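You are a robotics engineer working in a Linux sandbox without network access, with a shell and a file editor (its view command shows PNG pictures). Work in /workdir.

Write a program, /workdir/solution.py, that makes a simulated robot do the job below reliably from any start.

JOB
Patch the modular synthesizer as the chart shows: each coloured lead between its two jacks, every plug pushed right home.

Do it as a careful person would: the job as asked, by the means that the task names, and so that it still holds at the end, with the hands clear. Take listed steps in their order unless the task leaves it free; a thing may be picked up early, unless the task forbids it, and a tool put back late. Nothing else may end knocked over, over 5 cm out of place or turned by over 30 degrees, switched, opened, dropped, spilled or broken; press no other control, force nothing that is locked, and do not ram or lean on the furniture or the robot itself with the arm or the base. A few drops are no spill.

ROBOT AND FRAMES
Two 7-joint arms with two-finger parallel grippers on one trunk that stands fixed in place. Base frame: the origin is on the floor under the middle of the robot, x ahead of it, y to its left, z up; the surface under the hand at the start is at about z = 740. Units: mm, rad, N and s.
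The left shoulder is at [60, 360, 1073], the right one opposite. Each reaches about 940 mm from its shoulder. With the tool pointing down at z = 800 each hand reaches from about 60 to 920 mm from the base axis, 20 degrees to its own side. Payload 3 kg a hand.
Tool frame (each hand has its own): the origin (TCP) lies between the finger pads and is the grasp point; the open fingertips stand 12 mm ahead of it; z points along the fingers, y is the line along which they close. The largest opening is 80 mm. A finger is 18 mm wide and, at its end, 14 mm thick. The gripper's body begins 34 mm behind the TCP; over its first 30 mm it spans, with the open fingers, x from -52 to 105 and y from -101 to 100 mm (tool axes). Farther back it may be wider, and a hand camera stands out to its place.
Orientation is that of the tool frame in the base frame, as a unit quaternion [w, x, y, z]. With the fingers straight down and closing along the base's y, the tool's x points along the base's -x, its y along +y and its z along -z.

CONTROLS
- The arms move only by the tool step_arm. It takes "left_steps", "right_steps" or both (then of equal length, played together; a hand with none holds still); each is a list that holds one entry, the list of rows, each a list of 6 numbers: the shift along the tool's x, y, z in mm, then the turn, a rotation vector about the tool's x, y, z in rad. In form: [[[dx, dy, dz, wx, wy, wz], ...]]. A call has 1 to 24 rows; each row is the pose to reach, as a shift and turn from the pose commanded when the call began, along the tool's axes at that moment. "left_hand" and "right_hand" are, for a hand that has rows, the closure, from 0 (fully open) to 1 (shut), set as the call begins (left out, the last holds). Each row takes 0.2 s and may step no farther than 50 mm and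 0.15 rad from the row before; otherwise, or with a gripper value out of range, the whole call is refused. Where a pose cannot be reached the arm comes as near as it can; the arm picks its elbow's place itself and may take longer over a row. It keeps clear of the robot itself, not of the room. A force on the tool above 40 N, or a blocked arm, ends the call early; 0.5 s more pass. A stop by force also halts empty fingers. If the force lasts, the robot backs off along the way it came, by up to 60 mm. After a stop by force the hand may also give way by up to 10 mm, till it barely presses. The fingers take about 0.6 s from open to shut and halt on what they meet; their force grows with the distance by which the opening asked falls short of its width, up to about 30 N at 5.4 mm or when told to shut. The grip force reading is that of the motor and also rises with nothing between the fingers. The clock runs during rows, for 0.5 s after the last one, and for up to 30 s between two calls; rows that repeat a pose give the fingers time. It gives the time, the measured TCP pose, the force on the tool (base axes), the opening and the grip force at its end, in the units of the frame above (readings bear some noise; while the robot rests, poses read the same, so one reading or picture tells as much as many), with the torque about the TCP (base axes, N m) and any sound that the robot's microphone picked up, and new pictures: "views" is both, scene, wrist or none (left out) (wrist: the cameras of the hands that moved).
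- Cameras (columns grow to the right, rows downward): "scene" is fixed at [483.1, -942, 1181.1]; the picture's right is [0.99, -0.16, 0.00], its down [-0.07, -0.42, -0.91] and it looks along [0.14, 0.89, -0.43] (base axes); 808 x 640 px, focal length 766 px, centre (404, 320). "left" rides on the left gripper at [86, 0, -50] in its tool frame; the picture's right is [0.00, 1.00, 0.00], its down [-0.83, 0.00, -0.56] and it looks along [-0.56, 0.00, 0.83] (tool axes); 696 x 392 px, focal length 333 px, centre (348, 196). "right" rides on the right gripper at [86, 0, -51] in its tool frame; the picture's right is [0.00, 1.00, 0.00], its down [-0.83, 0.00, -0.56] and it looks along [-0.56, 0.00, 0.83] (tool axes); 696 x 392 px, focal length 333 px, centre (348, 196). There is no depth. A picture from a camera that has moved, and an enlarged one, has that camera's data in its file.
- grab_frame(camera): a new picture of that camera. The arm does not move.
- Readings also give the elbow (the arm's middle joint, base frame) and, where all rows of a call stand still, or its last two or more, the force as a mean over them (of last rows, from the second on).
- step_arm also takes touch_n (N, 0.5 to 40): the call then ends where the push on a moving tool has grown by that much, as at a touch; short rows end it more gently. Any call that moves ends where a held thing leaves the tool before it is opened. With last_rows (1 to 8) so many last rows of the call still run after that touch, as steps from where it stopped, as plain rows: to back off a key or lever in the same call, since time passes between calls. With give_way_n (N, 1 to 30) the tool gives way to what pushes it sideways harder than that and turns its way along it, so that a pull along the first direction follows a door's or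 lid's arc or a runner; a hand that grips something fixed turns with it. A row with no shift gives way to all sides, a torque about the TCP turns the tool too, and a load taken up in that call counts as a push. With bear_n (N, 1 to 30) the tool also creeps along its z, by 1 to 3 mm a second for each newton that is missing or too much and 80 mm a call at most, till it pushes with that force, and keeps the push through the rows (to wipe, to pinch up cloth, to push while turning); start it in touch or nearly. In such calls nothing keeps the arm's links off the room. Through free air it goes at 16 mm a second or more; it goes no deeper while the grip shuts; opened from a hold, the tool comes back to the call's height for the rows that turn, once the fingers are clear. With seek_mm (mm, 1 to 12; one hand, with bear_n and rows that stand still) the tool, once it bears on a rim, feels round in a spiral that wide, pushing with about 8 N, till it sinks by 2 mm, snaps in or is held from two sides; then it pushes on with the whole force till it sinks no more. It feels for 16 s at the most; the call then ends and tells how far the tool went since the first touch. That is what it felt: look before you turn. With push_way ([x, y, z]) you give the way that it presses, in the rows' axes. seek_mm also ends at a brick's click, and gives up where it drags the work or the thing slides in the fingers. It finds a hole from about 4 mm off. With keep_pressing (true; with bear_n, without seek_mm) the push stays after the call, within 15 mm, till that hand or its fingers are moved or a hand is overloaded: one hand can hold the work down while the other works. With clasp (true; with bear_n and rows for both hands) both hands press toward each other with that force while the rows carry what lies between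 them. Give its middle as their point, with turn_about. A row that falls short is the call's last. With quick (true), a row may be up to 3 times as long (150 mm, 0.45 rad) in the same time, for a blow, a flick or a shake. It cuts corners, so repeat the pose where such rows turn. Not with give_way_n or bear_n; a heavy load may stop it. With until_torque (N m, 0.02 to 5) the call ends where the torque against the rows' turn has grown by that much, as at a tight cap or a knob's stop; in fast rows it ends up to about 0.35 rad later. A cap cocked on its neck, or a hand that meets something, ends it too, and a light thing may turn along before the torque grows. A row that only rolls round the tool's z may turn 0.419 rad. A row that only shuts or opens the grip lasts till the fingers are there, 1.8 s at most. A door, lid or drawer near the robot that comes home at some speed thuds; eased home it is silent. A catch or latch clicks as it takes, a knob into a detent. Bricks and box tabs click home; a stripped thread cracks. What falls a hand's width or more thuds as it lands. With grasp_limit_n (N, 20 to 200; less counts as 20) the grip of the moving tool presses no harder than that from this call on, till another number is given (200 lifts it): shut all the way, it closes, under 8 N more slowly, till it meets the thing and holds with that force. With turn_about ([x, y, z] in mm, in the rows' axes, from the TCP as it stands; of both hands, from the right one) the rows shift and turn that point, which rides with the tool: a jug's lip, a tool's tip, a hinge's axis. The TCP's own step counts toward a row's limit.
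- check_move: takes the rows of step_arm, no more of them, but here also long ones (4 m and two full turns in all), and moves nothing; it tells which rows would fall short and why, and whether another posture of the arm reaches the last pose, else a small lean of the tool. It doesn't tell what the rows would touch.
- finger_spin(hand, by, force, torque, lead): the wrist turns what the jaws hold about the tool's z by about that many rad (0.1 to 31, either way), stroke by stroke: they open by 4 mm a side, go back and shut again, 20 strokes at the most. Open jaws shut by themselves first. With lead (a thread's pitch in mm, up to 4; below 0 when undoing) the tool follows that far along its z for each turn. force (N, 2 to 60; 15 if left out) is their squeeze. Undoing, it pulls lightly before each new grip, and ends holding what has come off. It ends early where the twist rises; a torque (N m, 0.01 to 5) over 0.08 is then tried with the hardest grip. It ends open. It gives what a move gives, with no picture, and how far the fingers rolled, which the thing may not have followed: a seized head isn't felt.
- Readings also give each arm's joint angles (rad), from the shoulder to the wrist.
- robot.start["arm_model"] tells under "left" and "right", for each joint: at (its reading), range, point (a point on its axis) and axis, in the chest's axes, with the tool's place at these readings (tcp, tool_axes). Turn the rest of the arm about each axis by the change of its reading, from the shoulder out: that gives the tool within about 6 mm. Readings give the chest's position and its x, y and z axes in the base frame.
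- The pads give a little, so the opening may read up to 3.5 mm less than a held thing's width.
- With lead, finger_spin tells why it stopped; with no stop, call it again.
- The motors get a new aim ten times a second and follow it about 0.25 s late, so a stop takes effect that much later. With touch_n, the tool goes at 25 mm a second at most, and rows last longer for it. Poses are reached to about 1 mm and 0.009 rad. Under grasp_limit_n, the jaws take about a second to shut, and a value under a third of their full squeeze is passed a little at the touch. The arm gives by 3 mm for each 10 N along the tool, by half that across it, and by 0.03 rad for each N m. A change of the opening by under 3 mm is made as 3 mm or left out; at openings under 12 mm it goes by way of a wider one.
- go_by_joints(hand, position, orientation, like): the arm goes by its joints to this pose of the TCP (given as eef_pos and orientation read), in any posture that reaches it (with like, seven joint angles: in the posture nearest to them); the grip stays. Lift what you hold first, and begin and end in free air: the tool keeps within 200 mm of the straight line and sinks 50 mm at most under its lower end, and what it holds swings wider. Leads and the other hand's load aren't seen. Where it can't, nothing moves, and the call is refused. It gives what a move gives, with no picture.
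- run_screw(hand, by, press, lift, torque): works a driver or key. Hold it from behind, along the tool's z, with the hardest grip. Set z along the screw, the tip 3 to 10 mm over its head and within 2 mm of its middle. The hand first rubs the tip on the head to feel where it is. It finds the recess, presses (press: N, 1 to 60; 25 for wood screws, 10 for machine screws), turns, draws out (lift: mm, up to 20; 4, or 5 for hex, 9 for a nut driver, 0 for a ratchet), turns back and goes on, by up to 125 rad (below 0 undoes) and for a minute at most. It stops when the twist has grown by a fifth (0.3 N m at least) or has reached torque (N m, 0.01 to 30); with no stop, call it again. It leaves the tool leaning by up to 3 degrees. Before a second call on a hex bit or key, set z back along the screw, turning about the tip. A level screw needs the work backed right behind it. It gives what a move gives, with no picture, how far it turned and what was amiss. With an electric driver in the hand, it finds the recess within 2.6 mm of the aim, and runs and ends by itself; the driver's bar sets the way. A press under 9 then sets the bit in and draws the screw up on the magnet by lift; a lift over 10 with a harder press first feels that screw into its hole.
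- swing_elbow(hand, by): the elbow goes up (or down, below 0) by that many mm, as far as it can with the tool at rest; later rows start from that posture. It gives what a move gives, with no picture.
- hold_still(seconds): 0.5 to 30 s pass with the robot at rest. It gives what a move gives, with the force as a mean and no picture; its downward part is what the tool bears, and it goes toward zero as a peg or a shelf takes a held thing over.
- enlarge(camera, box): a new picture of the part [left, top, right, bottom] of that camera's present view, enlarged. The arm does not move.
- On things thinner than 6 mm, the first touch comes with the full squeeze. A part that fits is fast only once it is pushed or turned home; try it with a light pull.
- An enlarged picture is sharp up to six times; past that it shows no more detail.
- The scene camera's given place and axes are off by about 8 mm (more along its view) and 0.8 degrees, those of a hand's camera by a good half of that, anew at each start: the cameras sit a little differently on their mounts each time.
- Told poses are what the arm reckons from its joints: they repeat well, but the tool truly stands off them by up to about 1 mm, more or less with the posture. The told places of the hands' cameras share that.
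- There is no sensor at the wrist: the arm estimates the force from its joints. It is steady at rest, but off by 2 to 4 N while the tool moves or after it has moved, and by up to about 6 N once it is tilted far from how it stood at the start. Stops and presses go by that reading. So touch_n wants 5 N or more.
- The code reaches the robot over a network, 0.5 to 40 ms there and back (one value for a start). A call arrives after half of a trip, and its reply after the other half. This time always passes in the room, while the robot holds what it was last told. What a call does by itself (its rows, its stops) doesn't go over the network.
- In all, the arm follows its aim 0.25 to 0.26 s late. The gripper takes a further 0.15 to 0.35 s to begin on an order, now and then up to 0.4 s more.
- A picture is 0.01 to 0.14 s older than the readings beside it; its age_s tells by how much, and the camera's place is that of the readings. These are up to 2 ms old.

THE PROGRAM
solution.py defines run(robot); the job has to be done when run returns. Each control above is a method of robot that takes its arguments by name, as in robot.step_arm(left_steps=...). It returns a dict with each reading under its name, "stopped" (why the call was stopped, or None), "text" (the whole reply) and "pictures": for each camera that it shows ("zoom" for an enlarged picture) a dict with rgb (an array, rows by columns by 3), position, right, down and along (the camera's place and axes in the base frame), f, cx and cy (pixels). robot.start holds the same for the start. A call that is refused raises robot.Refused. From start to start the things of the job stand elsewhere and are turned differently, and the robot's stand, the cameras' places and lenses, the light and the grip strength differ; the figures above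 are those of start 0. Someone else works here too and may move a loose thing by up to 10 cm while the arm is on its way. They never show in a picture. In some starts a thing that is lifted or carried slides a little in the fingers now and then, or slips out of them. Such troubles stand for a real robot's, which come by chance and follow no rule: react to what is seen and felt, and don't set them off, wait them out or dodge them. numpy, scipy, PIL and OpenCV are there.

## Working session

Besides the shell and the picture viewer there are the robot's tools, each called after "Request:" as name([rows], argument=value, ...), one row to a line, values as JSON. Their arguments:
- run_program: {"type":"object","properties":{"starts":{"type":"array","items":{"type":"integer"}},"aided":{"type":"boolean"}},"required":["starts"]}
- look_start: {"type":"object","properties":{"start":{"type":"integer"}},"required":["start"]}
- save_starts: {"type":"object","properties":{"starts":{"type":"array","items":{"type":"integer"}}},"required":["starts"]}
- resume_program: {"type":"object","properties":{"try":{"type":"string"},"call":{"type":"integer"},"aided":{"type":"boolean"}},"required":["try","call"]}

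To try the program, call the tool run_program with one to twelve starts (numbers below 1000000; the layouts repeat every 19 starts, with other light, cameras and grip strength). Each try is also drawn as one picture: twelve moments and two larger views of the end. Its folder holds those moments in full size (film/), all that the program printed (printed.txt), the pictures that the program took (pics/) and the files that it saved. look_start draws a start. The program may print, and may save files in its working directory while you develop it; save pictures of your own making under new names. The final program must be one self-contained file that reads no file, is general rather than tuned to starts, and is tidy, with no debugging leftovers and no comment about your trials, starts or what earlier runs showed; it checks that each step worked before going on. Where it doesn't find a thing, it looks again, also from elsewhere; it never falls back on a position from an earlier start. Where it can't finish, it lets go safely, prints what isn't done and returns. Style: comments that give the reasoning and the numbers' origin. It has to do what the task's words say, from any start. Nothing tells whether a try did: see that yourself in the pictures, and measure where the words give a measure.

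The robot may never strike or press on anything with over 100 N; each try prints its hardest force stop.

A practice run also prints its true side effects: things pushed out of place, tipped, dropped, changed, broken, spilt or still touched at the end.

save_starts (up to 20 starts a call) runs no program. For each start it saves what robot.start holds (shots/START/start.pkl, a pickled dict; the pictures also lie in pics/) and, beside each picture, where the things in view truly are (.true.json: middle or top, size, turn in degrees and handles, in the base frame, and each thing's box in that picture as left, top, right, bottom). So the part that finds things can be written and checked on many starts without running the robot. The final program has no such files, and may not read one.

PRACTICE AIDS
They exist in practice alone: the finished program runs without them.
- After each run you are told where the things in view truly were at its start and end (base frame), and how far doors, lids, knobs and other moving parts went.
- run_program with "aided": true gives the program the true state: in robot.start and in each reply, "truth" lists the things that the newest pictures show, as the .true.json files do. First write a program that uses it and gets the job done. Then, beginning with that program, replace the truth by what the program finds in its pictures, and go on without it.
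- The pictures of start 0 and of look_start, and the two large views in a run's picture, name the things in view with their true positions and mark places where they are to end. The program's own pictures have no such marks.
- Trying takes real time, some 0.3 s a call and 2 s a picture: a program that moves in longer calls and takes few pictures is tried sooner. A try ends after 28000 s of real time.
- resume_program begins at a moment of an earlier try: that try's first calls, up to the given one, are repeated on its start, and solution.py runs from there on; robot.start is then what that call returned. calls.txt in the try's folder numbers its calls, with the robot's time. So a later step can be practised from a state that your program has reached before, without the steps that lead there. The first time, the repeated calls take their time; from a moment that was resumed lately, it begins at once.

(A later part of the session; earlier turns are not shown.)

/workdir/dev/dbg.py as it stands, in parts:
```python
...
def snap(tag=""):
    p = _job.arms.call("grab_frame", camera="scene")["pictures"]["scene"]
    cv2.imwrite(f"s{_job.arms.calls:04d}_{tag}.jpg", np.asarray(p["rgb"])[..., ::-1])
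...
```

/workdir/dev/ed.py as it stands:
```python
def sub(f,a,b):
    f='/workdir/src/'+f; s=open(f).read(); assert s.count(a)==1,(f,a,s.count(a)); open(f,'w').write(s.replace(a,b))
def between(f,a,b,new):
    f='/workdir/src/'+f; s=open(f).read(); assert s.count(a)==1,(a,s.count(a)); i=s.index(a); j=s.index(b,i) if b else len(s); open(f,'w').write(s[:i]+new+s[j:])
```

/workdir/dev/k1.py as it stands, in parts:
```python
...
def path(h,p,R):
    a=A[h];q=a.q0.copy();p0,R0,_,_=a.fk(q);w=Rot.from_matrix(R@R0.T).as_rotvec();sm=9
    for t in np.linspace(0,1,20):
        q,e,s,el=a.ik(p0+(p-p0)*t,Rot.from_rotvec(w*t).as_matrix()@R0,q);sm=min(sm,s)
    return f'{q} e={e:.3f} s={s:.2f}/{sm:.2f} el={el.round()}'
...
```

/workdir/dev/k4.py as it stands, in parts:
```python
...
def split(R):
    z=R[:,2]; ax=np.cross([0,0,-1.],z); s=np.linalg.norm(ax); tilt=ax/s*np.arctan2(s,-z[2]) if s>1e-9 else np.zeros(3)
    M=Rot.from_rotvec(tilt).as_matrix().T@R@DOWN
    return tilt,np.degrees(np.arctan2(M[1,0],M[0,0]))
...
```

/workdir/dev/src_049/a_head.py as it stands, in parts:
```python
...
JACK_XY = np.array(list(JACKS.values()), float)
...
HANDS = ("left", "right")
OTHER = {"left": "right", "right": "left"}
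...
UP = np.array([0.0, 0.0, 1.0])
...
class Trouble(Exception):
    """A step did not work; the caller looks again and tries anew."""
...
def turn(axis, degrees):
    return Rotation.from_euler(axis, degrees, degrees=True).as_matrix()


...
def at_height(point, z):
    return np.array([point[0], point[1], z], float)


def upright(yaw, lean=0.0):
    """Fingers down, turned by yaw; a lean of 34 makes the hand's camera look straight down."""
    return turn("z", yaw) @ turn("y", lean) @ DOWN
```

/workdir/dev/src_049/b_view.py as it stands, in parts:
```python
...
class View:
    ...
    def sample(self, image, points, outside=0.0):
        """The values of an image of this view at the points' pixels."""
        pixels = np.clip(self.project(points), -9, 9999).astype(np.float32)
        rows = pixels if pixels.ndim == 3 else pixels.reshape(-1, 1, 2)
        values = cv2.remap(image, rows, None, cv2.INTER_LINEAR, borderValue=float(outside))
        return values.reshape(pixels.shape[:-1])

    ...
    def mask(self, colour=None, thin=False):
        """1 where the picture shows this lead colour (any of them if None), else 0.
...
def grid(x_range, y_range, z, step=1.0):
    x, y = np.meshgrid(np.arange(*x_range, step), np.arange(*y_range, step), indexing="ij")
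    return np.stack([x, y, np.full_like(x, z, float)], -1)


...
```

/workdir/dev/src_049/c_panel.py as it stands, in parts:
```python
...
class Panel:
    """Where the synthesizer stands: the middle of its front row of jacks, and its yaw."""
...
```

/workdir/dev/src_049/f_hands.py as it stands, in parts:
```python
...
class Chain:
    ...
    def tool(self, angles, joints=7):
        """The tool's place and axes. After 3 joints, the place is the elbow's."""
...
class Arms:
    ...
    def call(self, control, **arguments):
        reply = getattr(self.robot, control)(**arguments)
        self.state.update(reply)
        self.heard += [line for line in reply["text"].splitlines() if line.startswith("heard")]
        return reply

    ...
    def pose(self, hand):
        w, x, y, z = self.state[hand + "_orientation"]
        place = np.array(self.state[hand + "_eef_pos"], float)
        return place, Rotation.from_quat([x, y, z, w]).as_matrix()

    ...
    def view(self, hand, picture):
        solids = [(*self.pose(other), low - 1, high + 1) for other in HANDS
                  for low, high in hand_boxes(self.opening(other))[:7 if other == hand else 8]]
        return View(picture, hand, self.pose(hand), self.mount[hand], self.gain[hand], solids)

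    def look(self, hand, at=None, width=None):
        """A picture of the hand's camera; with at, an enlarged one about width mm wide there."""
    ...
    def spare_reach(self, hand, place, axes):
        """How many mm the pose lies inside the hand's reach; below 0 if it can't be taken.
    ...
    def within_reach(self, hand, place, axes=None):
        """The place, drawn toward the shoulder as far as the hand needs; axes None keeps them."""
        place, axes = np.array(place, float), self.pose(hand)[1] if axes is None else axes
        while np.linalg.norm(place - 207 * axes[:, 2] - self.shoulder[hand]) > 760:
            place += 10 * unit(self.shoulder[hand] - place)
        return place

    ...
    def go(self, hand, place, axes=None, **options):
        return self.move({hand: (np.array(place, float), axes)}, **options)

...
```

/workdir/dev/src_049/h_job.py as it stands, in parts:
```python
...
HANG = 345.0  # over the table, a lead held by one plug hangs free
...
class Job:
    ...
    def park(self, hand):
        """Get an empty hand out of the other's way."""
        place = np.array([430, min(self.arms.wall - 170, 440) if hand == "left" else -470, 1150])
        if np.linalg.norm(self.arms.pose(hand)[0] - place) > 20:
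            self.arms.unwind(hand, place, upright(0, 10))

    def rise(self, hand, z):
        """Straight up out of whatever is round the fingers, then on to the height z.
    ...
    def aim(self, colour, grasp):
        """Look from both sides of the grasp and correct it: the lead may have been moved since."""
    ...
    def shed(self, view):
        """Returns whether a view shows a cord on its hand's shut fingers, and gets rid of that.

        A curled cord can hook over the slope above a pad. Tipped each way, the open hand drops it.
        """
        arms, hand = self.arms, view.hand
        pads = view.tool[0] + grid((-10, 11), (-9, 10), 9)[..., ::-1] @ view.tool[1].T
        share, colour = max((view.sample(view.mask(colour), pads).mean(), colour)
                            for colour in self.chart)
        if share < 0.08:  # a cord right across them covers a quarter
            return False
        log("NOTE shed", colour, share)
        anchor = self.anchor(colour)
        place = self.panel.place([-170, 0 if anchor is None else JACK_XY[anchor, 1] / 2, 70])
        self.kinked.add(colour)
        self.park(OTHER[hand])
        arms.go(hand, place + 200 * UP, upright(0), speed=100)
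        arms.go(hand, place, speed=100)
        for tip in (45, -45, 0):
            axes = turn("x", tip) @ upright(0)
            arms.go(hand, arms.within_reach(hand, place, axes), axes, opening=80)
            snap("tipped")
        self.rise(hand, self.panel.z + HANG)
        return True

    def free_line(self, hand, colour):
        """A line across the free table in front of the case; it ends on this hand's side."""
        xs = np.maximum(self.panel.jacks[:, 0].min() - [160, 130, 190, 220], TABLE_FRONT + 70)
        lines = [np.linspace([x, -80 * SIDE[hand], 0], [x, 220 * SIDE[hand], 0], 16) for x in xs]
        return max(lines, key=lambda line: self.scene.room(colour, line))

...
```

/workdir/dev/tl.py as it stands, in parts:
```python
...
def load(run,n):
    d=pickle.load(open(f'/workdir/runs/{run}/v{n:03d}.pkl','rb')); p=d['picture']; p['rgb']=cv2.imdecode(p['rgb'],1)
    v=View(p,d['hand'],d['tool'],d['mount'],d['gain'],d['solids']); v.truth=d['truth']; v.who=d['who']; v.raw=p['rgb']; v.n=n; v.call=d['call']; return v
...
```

View /workdir/dev/m0.png

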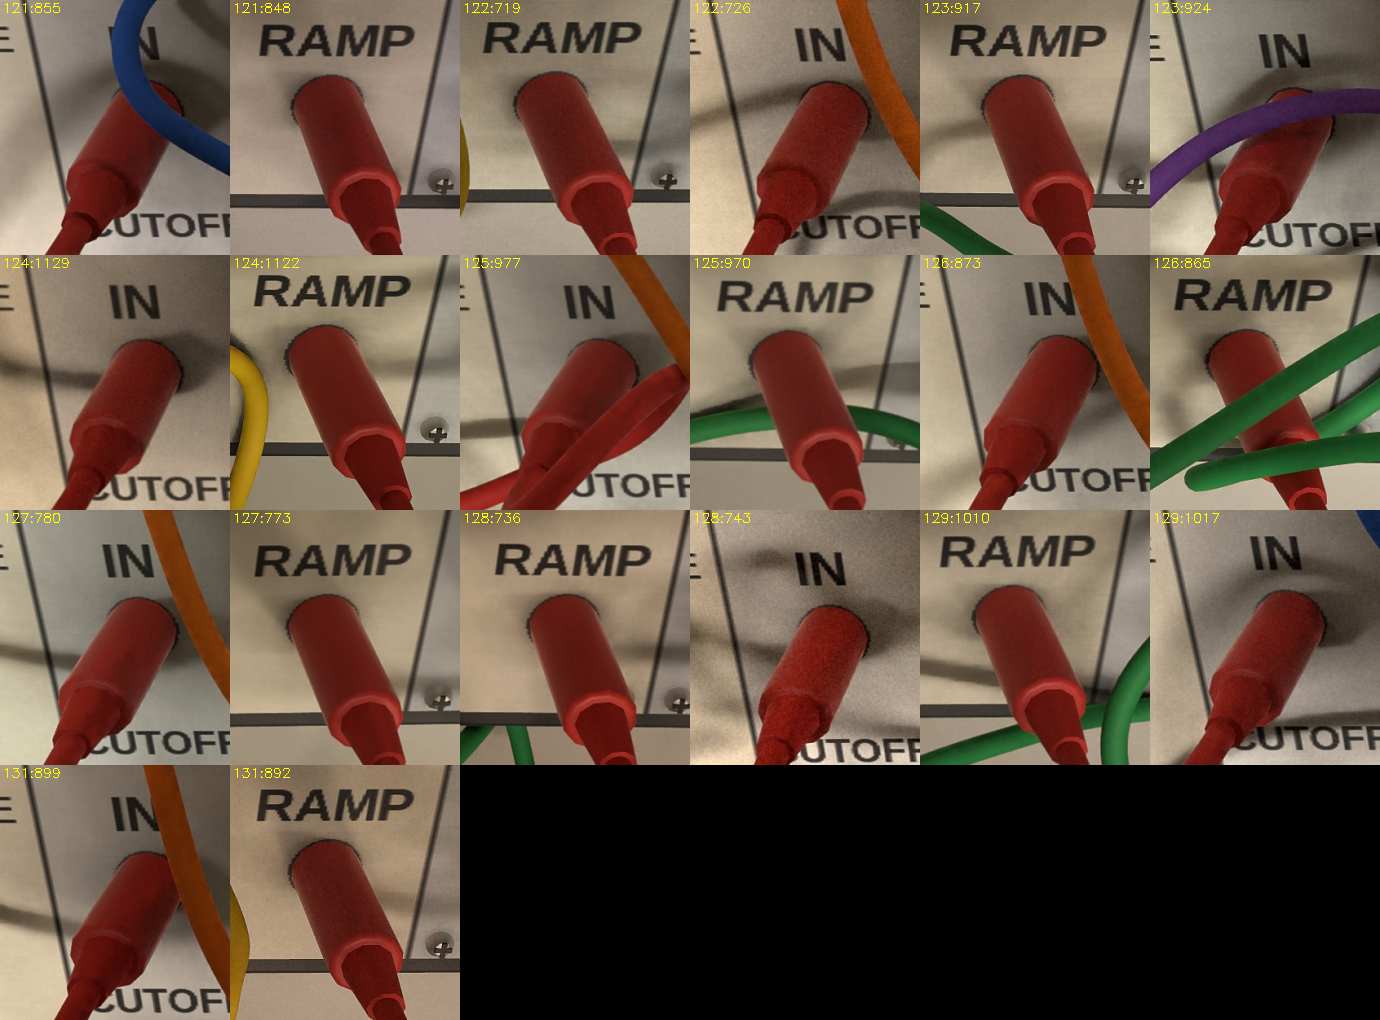

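```bash
cd /workdir; python3 - <<'EOF'
import numpy as np, glob, json, re
# final blue plugs (jacks 12, 15) and green (1, 6) -> panel pose; start pose from the earlier debug logs of the same layout
end = {121:((584,185),(623,-153)),122:((604,95),(611,-245)),123:((665,202),(653,-138)),124:((747,151),(724,-188)),125:((689,76),(685,-264)),126:((668,89),(667,-251)),127:((615,189),(610,-151)),128:((692,86),(685,-253)),129:((653,194),(665,-146)),130:((646,96),(588,-239)),131:((648,70),(733,-259))}
for s,(a,b) in end.items():
    a,b=np.array(a,float),np.array(b,float); u=(a-b)/np.linalg.norm(a-b); o=a-153*u; yaw=np.degrees(np.arctan2(-u[0],u[1]))
    ref=[]
    for f in glob.glob("runs/04[0-6]_start*/log.txt")+glob.glob("runs/03*_start*/log.txt"):
        if int(f.split("start")[1].split("/")[0])%19==s%19:
            m=re.search(r"PANEL \[([^]]*)\] (\S+)",open(f).read())
            if m: ref.append((np.array(m[1].split(),float)[:2].round(),round(float(m[2]),1)))
    print(s,o.round(),round(yaw,1),ref[:3])
EOF
sed -n 118,215p runs/049_start120/calls.txt | awk '{printf "%s:%s:%s ", $1,$2,$4}'; echo; ls runs/049_start120/pics | grep png | sort -n | awk -F_ '$1>120 && $1<235' | tr '\n' ' '
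```

```text
121 [602.  33.] 6.6 [(array([622.,  35.]), 0.3), (array([622.,  35.]), 0.3), (array([622.,  34.]), 0.1)]
122 [607. -58.] 1.2 [(array([607., -58.]), 1.3)]
123 [660.  49.] -2.0 [(array([656.,  52.]), -3.5), (array([657.,  51.]), -3.6)]
124 [737.  -2.] -3.9 [(array([737.,  -2.]), -4.2)]
125 [687. -77.] -0.7 [(array([682., -71.]), -2.9), (array([682., -70.]), -3.0), (array([682., -72.]), -3.1)]
126 [668. -64.] -0.2 [(array([674., -63.]), 0.3), (array([674., -63.]), 0.4), (array([674., -63.]), 0.3)]
127 [613.  36.] -0.8 [(array([613.,  35.]), -1.0), (array([613.,  35.]), -0.8), (array([613.,  35.]), -0.8)]
128 [689. -67.] -1.2 [(array([689., -67.]), -1.3)]
129 [658.  41.] 2.0 [(array([659.,  41.]), 1.9), (array([659.,  41.]), 1.9)]
130 [620. -55.] -9.8 [(array([615., -50.]), -11.9), (array([614., -50.]), -11.9)]
131 [686. -78.] 14.5 [(array([688., -68.]), 12.8), (array([688., -67.]), 12.8), (array([688., -68.]), 12.9)]
118:212.1:step_arm 119:213.0:step_arm 120:214.0:step_arm 121:214.9:step_arm 122:215.8:step_arm 123:216.7:step_arm 124:217.7:step_arm 125:218.6:step_arm 126:219.9:step_arm 127:221.5:step_arm 128:224.8:step_arm 129:228.1:step_arm 130:231.5:step_arm 131:234.8:step_arm 132:234.8:grab_frame 133:234.8:grab_frame 134:236.7:enlarge 135:240.7:step_arm 136:244.4:step_arm 137:244.5:grab_frame 138:244.5:grab_frame 139:249.0:go_by_joints 140:251.1:step_arm 141:252.8:step_arm 142:252.8:grab_frame 143:254.2:step_arm 144:254.2:grab_frame 145:256.5:step_arm 146:257.9:step_arm 147:259.6:step_arm 148:261.7:step_arm 149:263.1:step_arm 150:265.0:step_arm 151:269.0:go_by_joints 152:272.8:step_arm 153:272.8:enlarge 154:274.7:step_arm 155:274.8:enlarge 156:277.4:step_arm 157:279.1:step_arm 158:280.7:step_arm 159:282.0:step_arm 160:283.3:step_arm 161:285.2:step_arm 162:288.6:go_by_joints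 163:292.4:step_arm 164:296.1:step_arm 165:296.1:grab_frame 166:299.1:step_arm 167:299.1:enlarge 168:300.9:step_arm 169:314.2:step_arm 170:314.2:enlarge 171:315.5:step_arm 172:316.4:step_arm 173:317.4:step_arm 174:318.3:step_arm 175:319.2:step_arm 176:320.1:step_arm 177:321.1:step_arm 178:322.0:step_arm 179:322.9:step_arm 180:324.2:step_arm 181:325.9:step_arm 182:328.6:step_arm 183:330.1:step_arm 184:331.8:step_arm 185:333.7:step_arm 186:335.0:step_arm 187:336.7:step_arm 188:339.2:step_arm 189:340.5:step_arm 190:342.2:step_arm 191:344.4:step_arm 192:345.8:step_arm 193:347.5:step_arm 194:348.4:step_arm 195:350.1:step_arm 196:351.7:step_arm 197:354.2:go_by_joints 198:356.6:step_arm 199:356.6:grab_frame 200:356.6:grab_frame 201:360.7:go_by_joints 202:365.5:step_arm 203:368.4:step_arm 204:370.7:step_arm 205:374.3:step_arm 206:376.6:step_arm 207:378.1:step_arm 208:382.3:step_arm 209:386.4:step_arm 210:390.5:step_arm 211:393.1:go_by_joints 212:395.5:step_arm 213:395.5:grab_frame 214:395.5:grab_frame 215:401.3:step_arm 
121_left.png 124_zoom.png 127_zoom.png 160_left.png 161_right.png 162_zoom.png 165_left.png 166_right.png 171_left.png 173_left.png 183_zoom.png 185_zoom.png 197_right.png 199_zoom.png 203_zoom.png 234_left.png 
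```

```bash
cd /workdir; ls runs/049_start120/pics | grep png | sort -n | awk -F_ '$1>=234 && $1<262' | tr '\n' ' '; python3 - <<'EOF'
import cv2, numpy as np, json, glob
d="runs/049_start120/pics/"
import os
fs=sorted(glob.glob(d+"*.png"), key=lambda f:int(os.path.basename(f).split("_")[0]))
fs=[f for f in fs if int(os.path.basename(f).split("_")[0]) in (160,161,185,197,199,203,234,235,249,250,248)][:9]
t=[]
for f in fs:
    im=cv2.resize(cv2.imread(f),(464,261),interpolation=cv2.INTER_AREA); j=json.load(open(f[:-3]+"json"))
    cv2.putText(im,os.path.basename(f)+str(j["position"]),(3,14),0,0.45,(0,255,255),1); t.append(im)
t+=[np.zeros_like(t[0])]*(-len(t)%3)
cv2.imwrite("dev/m0.png",np.vstack([np.hstack(t[i:i+3]) for i in range(0,len(t),3)]))
EOF
```

```text
234_left.png 235_right.png 250_left.png 251_right.png 253_left.png 254_right.png 259_left.png 261_left.png 
```

View /workdir/dev/m0.png

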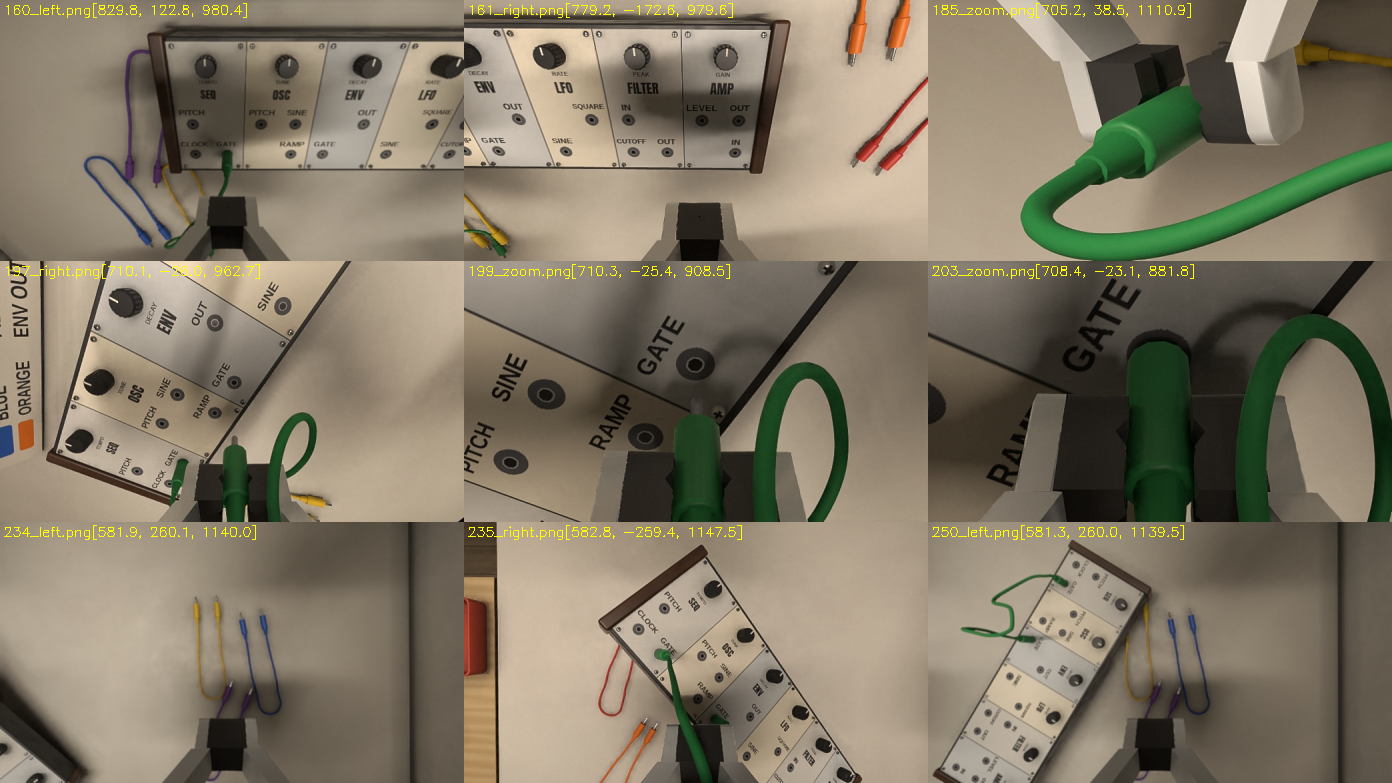

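```bash
cd /workdir; grep -c "NOTE hooked" runs/04[2-6]_start*/log.txt runs/038_start*/log.txt | grep -v ":0"; grep -h -B3 -A4 "NOTE hooked" runs/04[46]_start*/log.txt | cut -c1-130 | head -50; python3 - <<'EOF'
import glob, re, numpy as np
hs=[]; idle=[]
for f in glob.glob("runs/04[46]_start*/log.txt"):
    t=open(f).read()
    for m in re.finditer(r"check (\d+) (\w+) ([\d.]+) \[([^]]*)\]",t):
        if float(m[3])>0.6: hs.append((float(m[4].split()[2]),f[5:18],m[1]))
    s=re.findall(r"== round.*seated (\[.*\])",t); best=c=0
    for a,b in zip(s,s[1:]):
        c=c+1 if a==b else 0; best=max(best,c)
    idle.append((best,len(s),f[5:18]))
h=np.array([x[0] for x in hs]); print(len(h), np.percentile(h,[1,5,25,50,75,95,99]).round(2)); print(sorted(hs)[-22:]); print(sorted(idle)[-10:])
EOF
```

```text
runs/044_start20/log.txt:1
runs/044_start22/log.txt:1
    c1263 t=2103.8 rise L p=[603.2 227.7 877.6] F=[-0.4 -1.9 -0.9] op=19.5 q=[ 0.2  0.3  0.1  2.2 -0.   0.6 -2.9] ey=324   
    c1264 t=2107.0 rise L p=[603.4 227.5 931.1] F=[-1.5 -1.9 -2.2] op=19.3 q=[ 0.2  0.2  0.1  2.2 -0.   0.7 -2.9] ey=329 {'touch_n
    c1265 t=2108.5 rise L p=[602.5 227.  942.6] F=[-1.  -0.5 -0.1] op=19.5 q=[ 0.2  0.2  0.1  2.2 -0.   0.8 -2.9] ey=331 {'touch_n
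NOTE hooked
    c1266 t=2110.0 rise L p=[603.5 228.3 906.8] F=[-1.   0.1  0.7] op=19.5 q=[ 0.2  0.3  0.1  2.2 -0.   0.7 -2.9] ey=328   
    c1267 t=2111.8 rise L p=[648.  227.3 907.4] F=[-2.7 -0.1 -0.2] op=19.5 q=[ 0.1  0.4  0.1  2.  -0.   0.8 -2.9] ey=326   
    c1268 t=2115.9 rise L p=[647.2 226.4 986.4] F=[-1.3 -0.5 -0.7] op=19.5 q=[ 0.1  0.2  0.1  2.  -0.   0.9 -2.9] ey=331 {'touch_n
    c1269 t=2119.6 look_from L p=[633.8 209.4 954.5] F=[-0.3 -1.2 -0.3] op=0.0 q=[ 0.2  0.3  0.1  2.1 -0.1  0.8 -2.8] ey=326 {'lef
--
    c701 t=1250.3 rise L p=[649.5 -93.7 862.2] F=[1.8 2.1 2. ] op=19.2 q=[0.5 0.8 0.2 1.4 0.  0.9 1.8] ey=213   
    c702 t=1253.8 rise L p=[648.8 -93.7 922.8] F=[ 1.8  3.3 -1.4] op=18.6 q=[0.5 0.8 0.2 1.4 0.  1.  1.8] ey=220 {'touch_n': 7}  
    c703 t=1256.0 rise L p=[650.2 -93.  948.8] F=[2.4 0.5 1.7] op=19.2 q=[0.5 0.7 0.2 1.3 0.  1.1 1.8] ey=223 {'touch_n': 7}  stop
NOTE hooked
    c704 t=1257.6 rise L p=[650.7 -94.8 912.5] F=[ 3.7 -0.4  4.4] op=19.2 q=[0.5 0.8 0.2 1.4 0.  1.  1.8] ey=218   
    c705 t=1259.3 rise L p=[ 635.  -134.   913.1] F=[3.9 1.3 1.3] op=19.2 q=[0.5 0.8 0.2 1.3 0.  1.  1.9] ey=200   
    c706 t=1263.2 rise L p=[ 634.9 -134.   987. ] F=[3.2 2.2 1.3] op=19.2 q=[0.5 0.7 0.2 1.2 0.  1.1 1.9] ey=206 {'touch_n': 7}  
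== round 12 after call 707, real 3323 s, cpu 100 s, seated [1, 2, 3, 5, 6, 8, 10, 11, 12, 15]
568 [-2.5  -2.1  -0.9  -0.6  -0.2   2.06  3.23]
[(2.2, '044_start20/l', '2'), (2.2, '044_start20/l', '2'), (2.3, '044_start20/l', '2'), (2.3, '044_start20/l', '2'), (2.3, '044_start20/l', '2'), (2.3, '046_start110/', '13'), (2.4, '044_start20/l', '2'), (2.4, '044_start22/l', '3'), (2.5, '044_start20/l', '2'), (2.5, '044_start20/l', '2'), (2.6, '044_start20/l', '2'), (2.7, '044_start20/l', '12'), (2.7, '044_start20/l', '2'), (2.8, '044_start20/l', '1'), (2.9, '044_start20/l', '3'), (3.2, '046_start68/l', '6'), (3.3, '044_start20/l', '12'), (4.4, '044_start20/l', '2'), (4.5, '044_start20/l', '12'), (4.6, '044_start20/l', '12'), (6.0, '046_start104/', '7'), (6.8, '044_start20/l', '12')]
[(2, 15, '044_start20/l'), (2, 15, '044_start44/l'), (2, 15, '046_start104/'), (2, 15, '046_start114/'), (4, 19, '046_start102/'), (4, 20, '044_start76/l'), (5, 18, '044_start34/l'), (11, 34, '046_start68/l'), (13, 24, '044_start68/l'), (13, 34, '046_start20/l')]
```

```bash
cd /workdir; python3 - <<'EOF'
import glob, re, numpy as np, collections
d=collections.defaultdict(list)
for f in glob.glob("runs/04[246]_start*/log.txt"):
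    t=open(f).read()
    for m in re.finditer(r"check (\d+) (\w+) ([\d.]+) \[([^]]*)\]",t):
        if float(m[3])>0.6: d[(f[5:17],m[1])].append(float(m[4].split()[2]))
print(len(d))
for k,v in sorted(d.items()):
    if max(v)>0.5: print(k,v)
EOF
ls runs/049_start130/pics | grep png | sort -n | head -60 | tr '\n' ' '; cat dev/tl.py | head -40
```

```text
265
('044_start20/', '1') [1.0, 1.0, 0.8, 0.9, 1.0, 1.2, 0.9, 1.2, 1.0, 0.9, 1.0, 1.2, 2.8, 0.1, -0.3, -0.8, -0.9, -1.0]
('044_start20/', '10') [0.0, 0.1, 0.1, 0.7, 0.3, 0.9, 0.1, 0.1, 0.3, -0.0, -0.1, -0.1, -0.2, 0.1, -0.3, 0.2, 0.0, 0.1]
('044_start20/', '12') [-1.0, -0.9, -1.1, -0.6, 6.8, 4.6, 2.7, 3.3, 4.5, -2.0, -0.5, -2.1, -0.5, -0.5, -0.1, -0.5, -0.7, -0.8]
('044_start20/', '2') [2.3, 2.2, 2.1, 2.1, 2.1, 2.5, 2.2, 2.7, 2.4, 2.1, 2.2, 2.6, 4.4, 2.5, 2.3, 2.3, 2.1, 2.0]
('044_start20/', '3') [0.4, 0.4, 0.5, 0.4, 0.6, 0.7, 0.2, 0.7, 0.3, 0.4, 0.3, 0.4, 2.9, 0.5, 0.3, 0.1, 0.5, 0.1]
('044_start20/', '5') [-0.2, -0.2, -0.3, -0.2, -0.1, -0.3, -0.5, -0.2, -0.3, -0.4, -0.4, -0.3, 1.2, -0.2, -0.1, -0.3, -0.2, -0.3]
('044_start20/', '8') [0.2, 0.3, -1.2, 0.6, 0.3, -1.1, 0.2, -1.2, 0.4, 0.2, 0.1, 0.1, 0.0, 1.5, -0.0, 0.4, 0.2, 0.3]
('044_start22/', '3') [2.4, -0.6]
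('044_start22/', '5') [0.8]
('044_start69/', '10') [2.1, -0.6]
('046_start104', '7') [6.0, -0.2]
('046_start110', '1') [0.9, 1.1, 0.6, 0.9, 0.8]
('046_start110', '13') [1.8, 2.3, -0.5]
('046_start113', '2') [0.6]
('046_start116', '10') [0.7]
('046_start68/', '6') [3.2]
000_left.png 000_right.png 000_scene.png 002_left.png 003_right.png 006_left.png 007_right.png 009_left.png 010_right.png 013_left.png 014_right.png 016_left.png 017_right.png 020_left.png 021_right.png 025_left.png 026_right.png 027_zoom.png 028_zoom.png 029_zoom.png 032_left.png 033_right.png 038_left.png 041_left.png 073_right.png 077_right.png 079_right.png 101_zoom.png 103_zoom.png 119_right.png 121_zoom.png 125_zoom.png 140_left.png 141_right.png 146_right.png 148_right.png 158_zoom.png 161_zoom.png 172_left.png 174_zoom.png 178_zoom.png 194_left.png 195_right.png 200_right.png 202_right.png 235_right.png 238_left.png 239_right.png 243_right.png 245_right.png 281_right.png 283_left.png 284_right.png 289_left.png 291_left.png 300_zoom.png 303_zoom.png 317_right.png 319_zoom.png 322_zoom.png import pickle,glob,time,sys,os
src=''.join(open(f).read() for f in sorted(glob.glob('/workdir/src/[a-z]_*.py')))
open('/workdir/dev/_all.py','w').write(src)
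sys.path.insert(0,'/workdir/dev')
from _all import *
np.set_printoptions(precision=2, suppress=True, linewidth=170)
def old(s,n,gain=None,mount=np.zeros(6)):
    p=pickle.load(open(f'/workdir/runs/008_start{s}/p{n:03d}.pkl','rb'))
    v=View(p,p['cam'],p['pose_'+p['cam']],mount,white_balance(p['rgb']) if gain is None else gain); v.truth=p['truth']; return v
def load(run,n):
    d=pickle.load(open(f'/workdir/runs/{run}/v{n:03d}.pkl','rb')); p=d['picture']; p['rgb']=cv2.imdecode(p['rgb'],1)
    v=View(p,d['hand'],d['tool'],d['mount'],d['gain'],d['solids']); v.truth=d['truth']; v.who=d['who']; v.raw=p['rgb']; v.n=n; v.call=d['call']; return v
def show(ims,cols=2,scale=1.0,out='/workdir/dev/m0.png'):
    L=[]
    for im in ims:
        if isinstance(im,View):
            t=f'{getattr(im,"n","")} {getattr(im,"who","")} {im.hand}'; im=np.clip(getattr(im,'draw',im.rgb),0,255).astype(np.uint8).copy()
            im=cv2.resize(im,None,fx=scale,fy=scale,interpolation=cv2.INTER_AREA); cv2.putText(im,t,(4,14),0,.45,(255,255,0),1,cv2.LINE_AA)
        else: im=cv2.resize(np.clip(im,0,255).astype(np.uint8),None,fx=scale,fy=scale,interpolation=cv2.INTER_AREA)
        L.append(im)
    h=max(i.shape[0] for i in L); w=max(i.shape[1] for i in L); M=np.zeros((h*(-(-len(L)//cols)),w*cols,3),np.uint8)
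    for k,i in enumerate(L): M[k//cols*h:k//cols*h+i.shape[0],k%cols*w:k%cols*w+i.shape[1]]=i
    cv2.imwrite(out,M[...,::-1])
def mark(v,pts,col=(255,255,255),r=1):
    if not hasattr(v,'draw'): v.draw=np.clip(v.rgb,0,255).astype(np.uint8).copy()
    for u in v.project(np.array(pts).reshape(-1,3)):
        if np.abs(u).max()<5000: cv2.circle(v.draw,(int(round(u[0])),int(round(u[1]))),r,col,-1 if r<3 else 1)
def markplug(v,p):
    pts,nr=outline(v.place,p); s=v.shows(pts+nr); mark(v,pts[s]); mark(v,pts[~s],(255,0,255)); mark(v,[p.tip],(0,255,255),2)
import re
def rounds(run): return open(f'/workdir/runs/{run}/log.txt').read().split('== round')
def views_of(run,r,who): return [int(x) for x in re.findall(r'v(\d+) \w+ '+who,rounds(run)[r])]
```

```bash
cd /workdir; cat > dev/x14.py <<'EOF'
def _run(robot):
    """resumed just after the plug is let go: free the hand"""
    start0 = pickle.load(open("/workdir/shots/6/start.pkl", "rb"))
    class Wrap:
        def __init__(s): s.start = start0; s.Refused = robot.Refused
        def __getattr__(s, n): return getattr(robot, n)
    job = Job(Wrap()); arms = job.arms
    arms.call("hold_still", seconds=0.5)
    for h in HANDS: arms.lens[h] = arms.look(h)
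    place = arms.pose("right")[0]
    job.panel = Panel([place[0], place[1] - 51, 792.4], 0)
    job.chart = {"green": (1, 6)}; job.seated = {1, 6}; job.colour = "green"
    snap("start")
    job.attempt(job.rise, "right", job.panel.z + 195)
    arms.look("right"); snap("end")
EOF
cd dev; python3 - <<'EOF'
from ed import *
between("h_job.py", "    def rise(self, hand, z):", "    def aim(self, colour, grasp):", '''    def rise(self, hand, z):
        """Straight up out of whatever is round the fingers, then on to the height z.

        A loop that has hooked over the hand would lift the case. It comes off the box on the hand's
        back with a step toward the camera, and off a finger when the hand tips.
        """
        arms = self.arms
        start, axes = arms.pose(hand)
        arms.go(hand, start + 45 * UP, speed=90)
        for attempt in range(6):
            goal = arms.within_reach(hand, at_height(arms.pose(hand)[0], z))
            if not arms.go(hand, goal, speed=25, touch_n=7):
                return
            log("NOTE hooked")
            snap("hooked")
            place = arms.pose(hand)[0]
            place = at_height(place, max(place[2] - 35, self.panel.z + 60))
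            arms.go(hand, place, speed=80)
            if attempt % 2:
                self.tip(hand, at_height(start, self.panel.z + 95), axes)
            else:
                step = arms.within_reach(hand, place + 45 * at_height(axes[:, 0], 0))
                arms.go(hand, step, speed=25, touch_n=7)
        raise Trouble(f"the {hand} hand is caught in a lead")

    def tip(self, hand, place, axes):
        """Tip the open hand to either side: a cord then slides off the slope above a pad.

        The hand's lower corner sinks to 47 mm under the place.
        """
        self.arms.go(hand, place, axes, speed=80)
        for angle in (45, -45, 0):
            tipped = axes @ turn("x", angle)
            self.arms.go(hand, self.arms.within_reach(hand, place, tipped), tipped, opening=80)
            snap("tipped")

''')
between("h_job.py", "    def shed(self, view):", "    def free_line(self, hand, colour):", '''    def shed(self, view):
        """Returns whether a view shows a cord on its hand's shut fingers, and gets rid of that."""
        arms, hand = self.arms, view.hand
        pads = view.tool[0] + grid((-10, 11), (-9, 10), 9)[..., ::-1] @ view.tool[1].T
        share, colour = max((view.sample(view.mask(colour), pads).mean(), colour)
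                            for colour in self.chart)
        if share < 0.08:  # a cord right across them covers a quarter
            return False
        log("NOTE shed", colour, share)
        anchor = self.anchor(colour)
        place = self.panel.place([-170, 0 if anchor is None else JACK_XY[anchor, 1] / 2, 70])
        self.kinked.add(colour)
        self.park(OTHER[hand])
        arms.go(hand, place + 200 * UP, upright(0), speed=100)
        self.tip(hand, place, upright(0))
        self.rise(hand, self.panel.z + HANG)
        return True

''')
EOF
cd ..; dev/build.sh dbg x14
```

```text
2195 solution.py
```

Request:
resume_program(try="049_start120", call=180)

```text
start 120: the program ran to its end; ended at 355 s after 23 calls; force stops 0; side effects: none; picture: runs/050_start120/film.png
truly, at the start (base frame, mm): blue patch lead middle [623.0, 324.0, 743.0]; blue plug middle [522.0, 322.0, 746.0], turned 102.0 degrees; blue plug middle [530.0, 285.0, 746.0], turned 102.0 degrees; yellow patch lead middle [598.0, 226.0, 743.0]; yellow plug middle [499.0, 238.0, 746.0], turned 94.0 degrees; yellow plug middle [502.0, 200.0, 746.0], turned 94.0 degrees; purple patch lead middle [749.0, 239.0, 743.0]; purple plug middle [665.0, 293.0, 746.0], turned 68.0 degrees; purple plug middle [651.0, 258.0, 746.0], turned 68.0 degrees; green patch lead middle [596.0, -227.0, 743.0]; green plug middle [496.0, -219.0, 746.0], turned 122.0 degrees; green plug middle [516.0, -252.0, 746.0], turned 122.0 degrees; orange patch lead middle [820.0, -338.0, 743.0]; orange plug middle [722.0, -317.0, 746.0], turned 89.0 degrees; orange plug middle [722.0, -355.0, 746.0], turned 89.0 degrees; red patch lead middle [660.0, -419.0, 743.0]
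truly, at the end (base frame, mm): blue patch lead middle [623.0, 324.0, 743.0]; blue plug middle [522.0, 322.0, 746.0], turned 102.0 degrees; blue plug middle [530.0, 285.0, 746.0], turned 102.0 degrees; yellow patch lead middle [599.0, 227.0, 743.0]; yellow plug middle [500.0, 238.0, 746.0], turned 94.0 degrees; yellow plug middle [502.0, 200.0, 746.0], turned 94.0 degrees; purple patch lead middle [749.0, 239.0, 743.0]; purple plug middle [665.0, 293.0, 746.0], turned 68.0 degrees; purple plug middle [651.0, 258.0, 746.0], turned 68.0 degrees; green patch lead middle [520.0, -24.0, 829.0]; green plug middle [512.0, 66.0, 803.0], turned -57.0 degrees; green plug middle [480.0, -51.0, 749.0], turned 95.0 degrees; orange patch lead middle [820.0, -338.0, 743.0]; orange plug middle [722.0, -317.0, 746.0], turned 89.0 degrees; orange plug middle [722.0, -355.0, 746.0], turned 89.0 degrees; red patch lead middle [660.0, -419.0, 743.0]
seated 2
```

```bash
cd /workdir; cut -c1-190 runs/050_start120/log.txt; ls runs/050_start120; md5sum solution.py dev/solution_049.py
```

```text
    v000 left __init__ f=333
    v001 right __init__ f=333
    v002 left _run f=333
    v003 right _run f=333
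    c5 t=327.1 rise R p=[682.   50.  861.1] F=[ 0.1  0.7 -3.5] op=18.9 q=[ 0.3  1.   0.5  1.2 -0.6  1.1 -1. ] ey=-234   
    c6 t=329.8 rise R p=[679.7  48.8 897.3] F=[ 0.1  1.5 -2.6] op=18.9 q=[ 0.3  0.9  0.5  1.2 -0.6  1.2 -1. ] ey=-239 {'touch_n': 7}  stopped in row 11 (right hand): the force on the tool ch
NOTE hooked
    c8 t=331.3 rise R p=[679.5  49.1 861.7] F=[ 0.2 -0.1 -2. ] op=18.9 q=[ 0.3  0.9  0.5  1.2 -0.6  1.1 -1. ] ey=-235   
    c9 t=334.1 rise R p=[694.7   7.1 862.1] F=[ 1.   2.7 -3.9] op=18.9 q=[ 0.2  0.9  0.5  1.3 -0.6  1.1 -1.1] ey=-257 {'touch_n': 7}  
    c10 t=336.4 rise R p=[694.8   8.7 888. ] F=[-0.5  2.8 -4.1] op=18.9 q=[ 0.2  0.9  0.5  1.3 -0.6  1.1 -1.1] ey=-258 {'touch_n': 7}  stopped in row 9 (right hand): the force on the tool ch
NOTE hooked
    c12 t=338.0 rise R p=[694.8   6.8 853.6] F=[-0.2  0.4 -1.7] op=18.9 q=[ 0.2  0.9  0.4  1.3 -0.6  1.1 -1.1] ey=-255   
    c13 t=339.7 tip R p=[681.9  50.2 886.5] F=[-0.1 -0.8 -2.1] op=18.9 q=[ 0.3  0.9  0.5  1.2 -0.6  1.2 -1. ] ey=-235   
    c14 t=342.1 tip R p=[682.9  49.1 888. ] F=[ 0.  -0.9 -3.5] op=80.0 q=[ 0.6  0.7 -0.   1.7 -1.6  0.2  0. ] ey=-221 {'right_hand': 0.0}  
    c16 t=345.7 tip R p=[568.8 -23.5 924.1] F=[-0.2 -0.2 -0.7] op=80.0 q=[ 0.3  1.   0.5  1.  -0.2  2.  -1.1] ey=-229 {'right_hand': 0.0} ['heard: pop'] 
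    c18 t=348.2 tip R p=[682.  50. 884.] F=[-0.2 -0.4 -1.9] op=80.0 q=[ 0.4  0.9  0.4  1.2 -0.5  1.2 -1.1] ey=-228 {'right_hand': 0.0}  
    c20 t=351.4 rise R p=[677.6  47.1 935.8] F=[-0.7  1.9 -1.8] op=80.0 q=[ 0.3  0.8  0.4  1.2 -0.5  1.2 -1.1] ey=-234 {'touch_n': 7}  
    c21 t=354.5 rise R p=[673.7  44.8 988.8] F=[ 0.4  1.3 -3.3] op=80.0 q=[ 0.3  0.8  0.4  1.2 -0.5  1.3 -1.1] ey=-238 {'touch_n': 7}  
    v004 right _run f=333
END seated [1, 6] real 103 s
calls.txt
film
film.png
log.txt
pics
printed.txt
s0004_start.jpg
s0007_hooked.jpg
s0011_hooked.jpg
s0015_tipped.jpg
s0017_tipped.jpg
s0019_tipped.jpg
s0023_end.jpg
solution.py
v000.pkl
v001.pkl
v002.pkl
v003.pkl
v004.pkl
b34ae686b1aecc5dbd0b8dca48f26756  solution.py
dbbec920d0e4e12d24403cdb52452414  dev/solution_049.py
```

View /workdir/runs/050_start120/film.png

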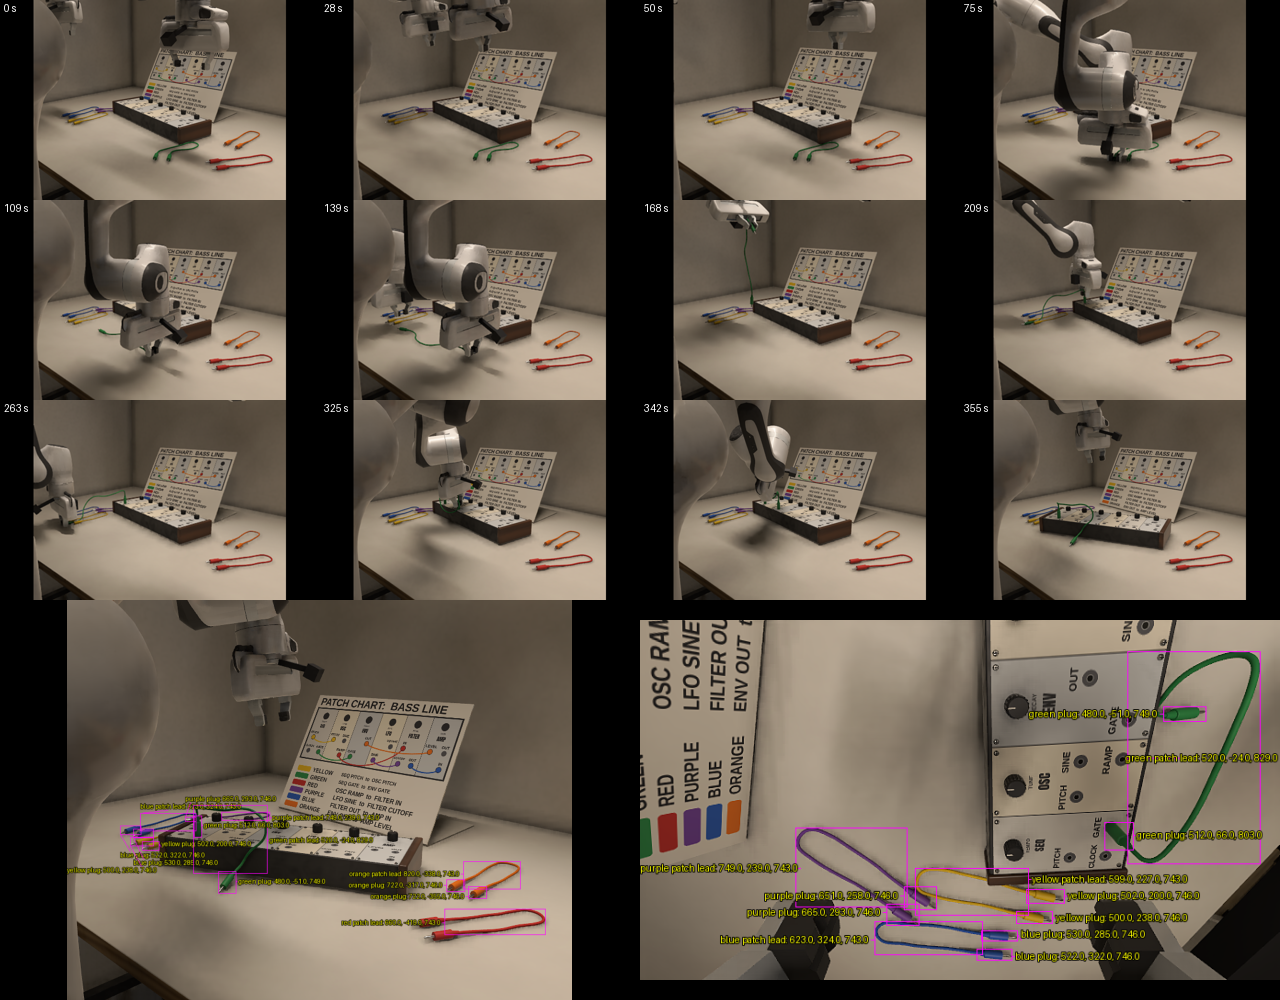

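```bash
cd /workdir; cp dev/solution_049.py solution.py; python3 - <<'EOF'
import cv2, numpy as np
t=[]
for f in ("s0004_start","s0007_hooked","s0011_hooked","s0015_tipped","s0017_tipped"):
    im=cv2.imread(f"runs/050_start120/{f}.jpg")[170:410,220:460]
    t.append(cv2.resize(np.uint8(np.clip(im*1.6,0,255)),(460,460),interpolation=cv2.INTER_CUBIC))
import pickle
d=pickle.load(open("runs/050_start120/v003.pkl","rb")); im=cv2.imdecode(d["picture"]["rgb"],1)[...,::-1]
t.append(cv2.resize(np.ascontiguousarray(im[:,152:544]),(460,460)))
cv2.imwrite("dev/m0.png",np.vstack([np.hstack(t[:3]),np.hstack(t[3:])]))
EOF
```

```text
(no output)
```

View /workdir/dev/m0.png

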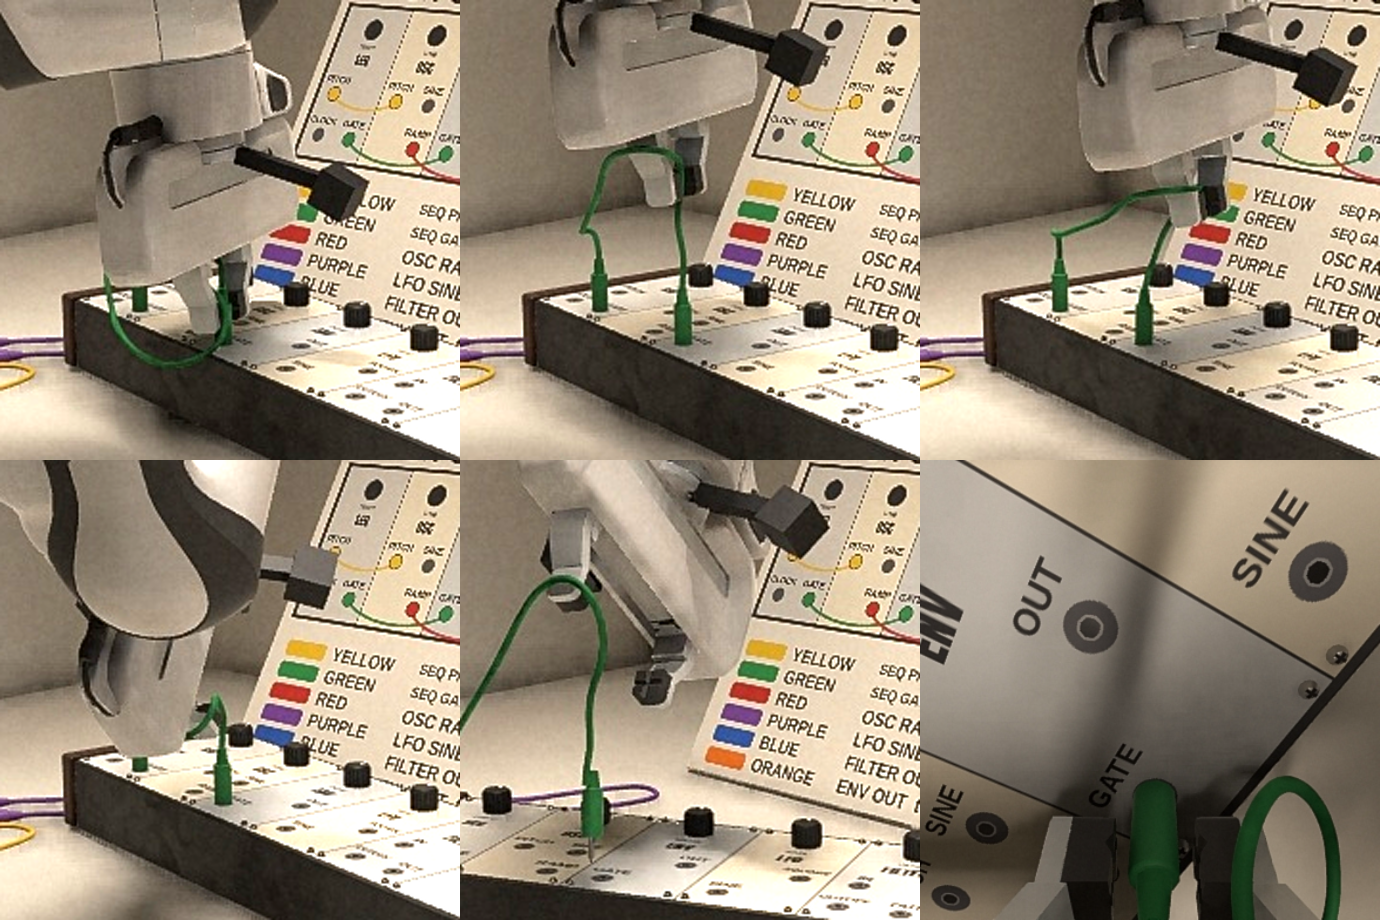

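```bash
cd /workdir; cp dev/src_049/*.py src/; cd dev; python3 - <<'EOF'
from ed import *
between("h_job.py", "    def rise(self, hand, z):", "    def aim(self, colour, grasp):", '''    def rise(self, hand, z):
        """Straight up out of whatever is round the fingers, then on to the height z.

        A loop can hook over the box on the hand's back or the slope above a pad, and would then
        lift the case. It slips off when it is drawn the other way, so each side is tried in turn.
        """
        arms = self.arms
        start, axes = arms.pose(hand)
        arms.go(hand, start + 45 * UP, speed=90)
        for side in ((45, 0), (0, -60), (0, 60), (-45, 0), (45, -90), (45, 90), (0, 0)):
            goal = arms.within_reach(hand, at_height(arms.pose(hand)[0], z))
            if not arms.go(hand, goal, speed=25, touch_n=7):
                return
            log("NOTE hooked, next", side)
            snap("hooked")
            place = arms.pose(hand)[0]
            low = max(place[2] - 35, self.panel.z + 60)
            arms.go(hand, at_height(place, low), speed=80)
            aside = arms.within_reach(hand, at_height(start + axes[:, :2] @ side, low))
            arms.go(hand, aside, speed=25, touch_n=7)
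        raise Trouble(f"the {hand} hand is caught in a lead")

''')
sub("h_job.py", '''            arms.go(hand, arms.within_reach(hand, place, axes), axes, opening=80)
''', '''            if arms.spare_reach(hand, place, axes) > 0:
                arms.go(hand, place, axes, opening=80)
''')
EOF
cd ..; dev/build.sh dbg x14
```

```text
2189 solution.py
```

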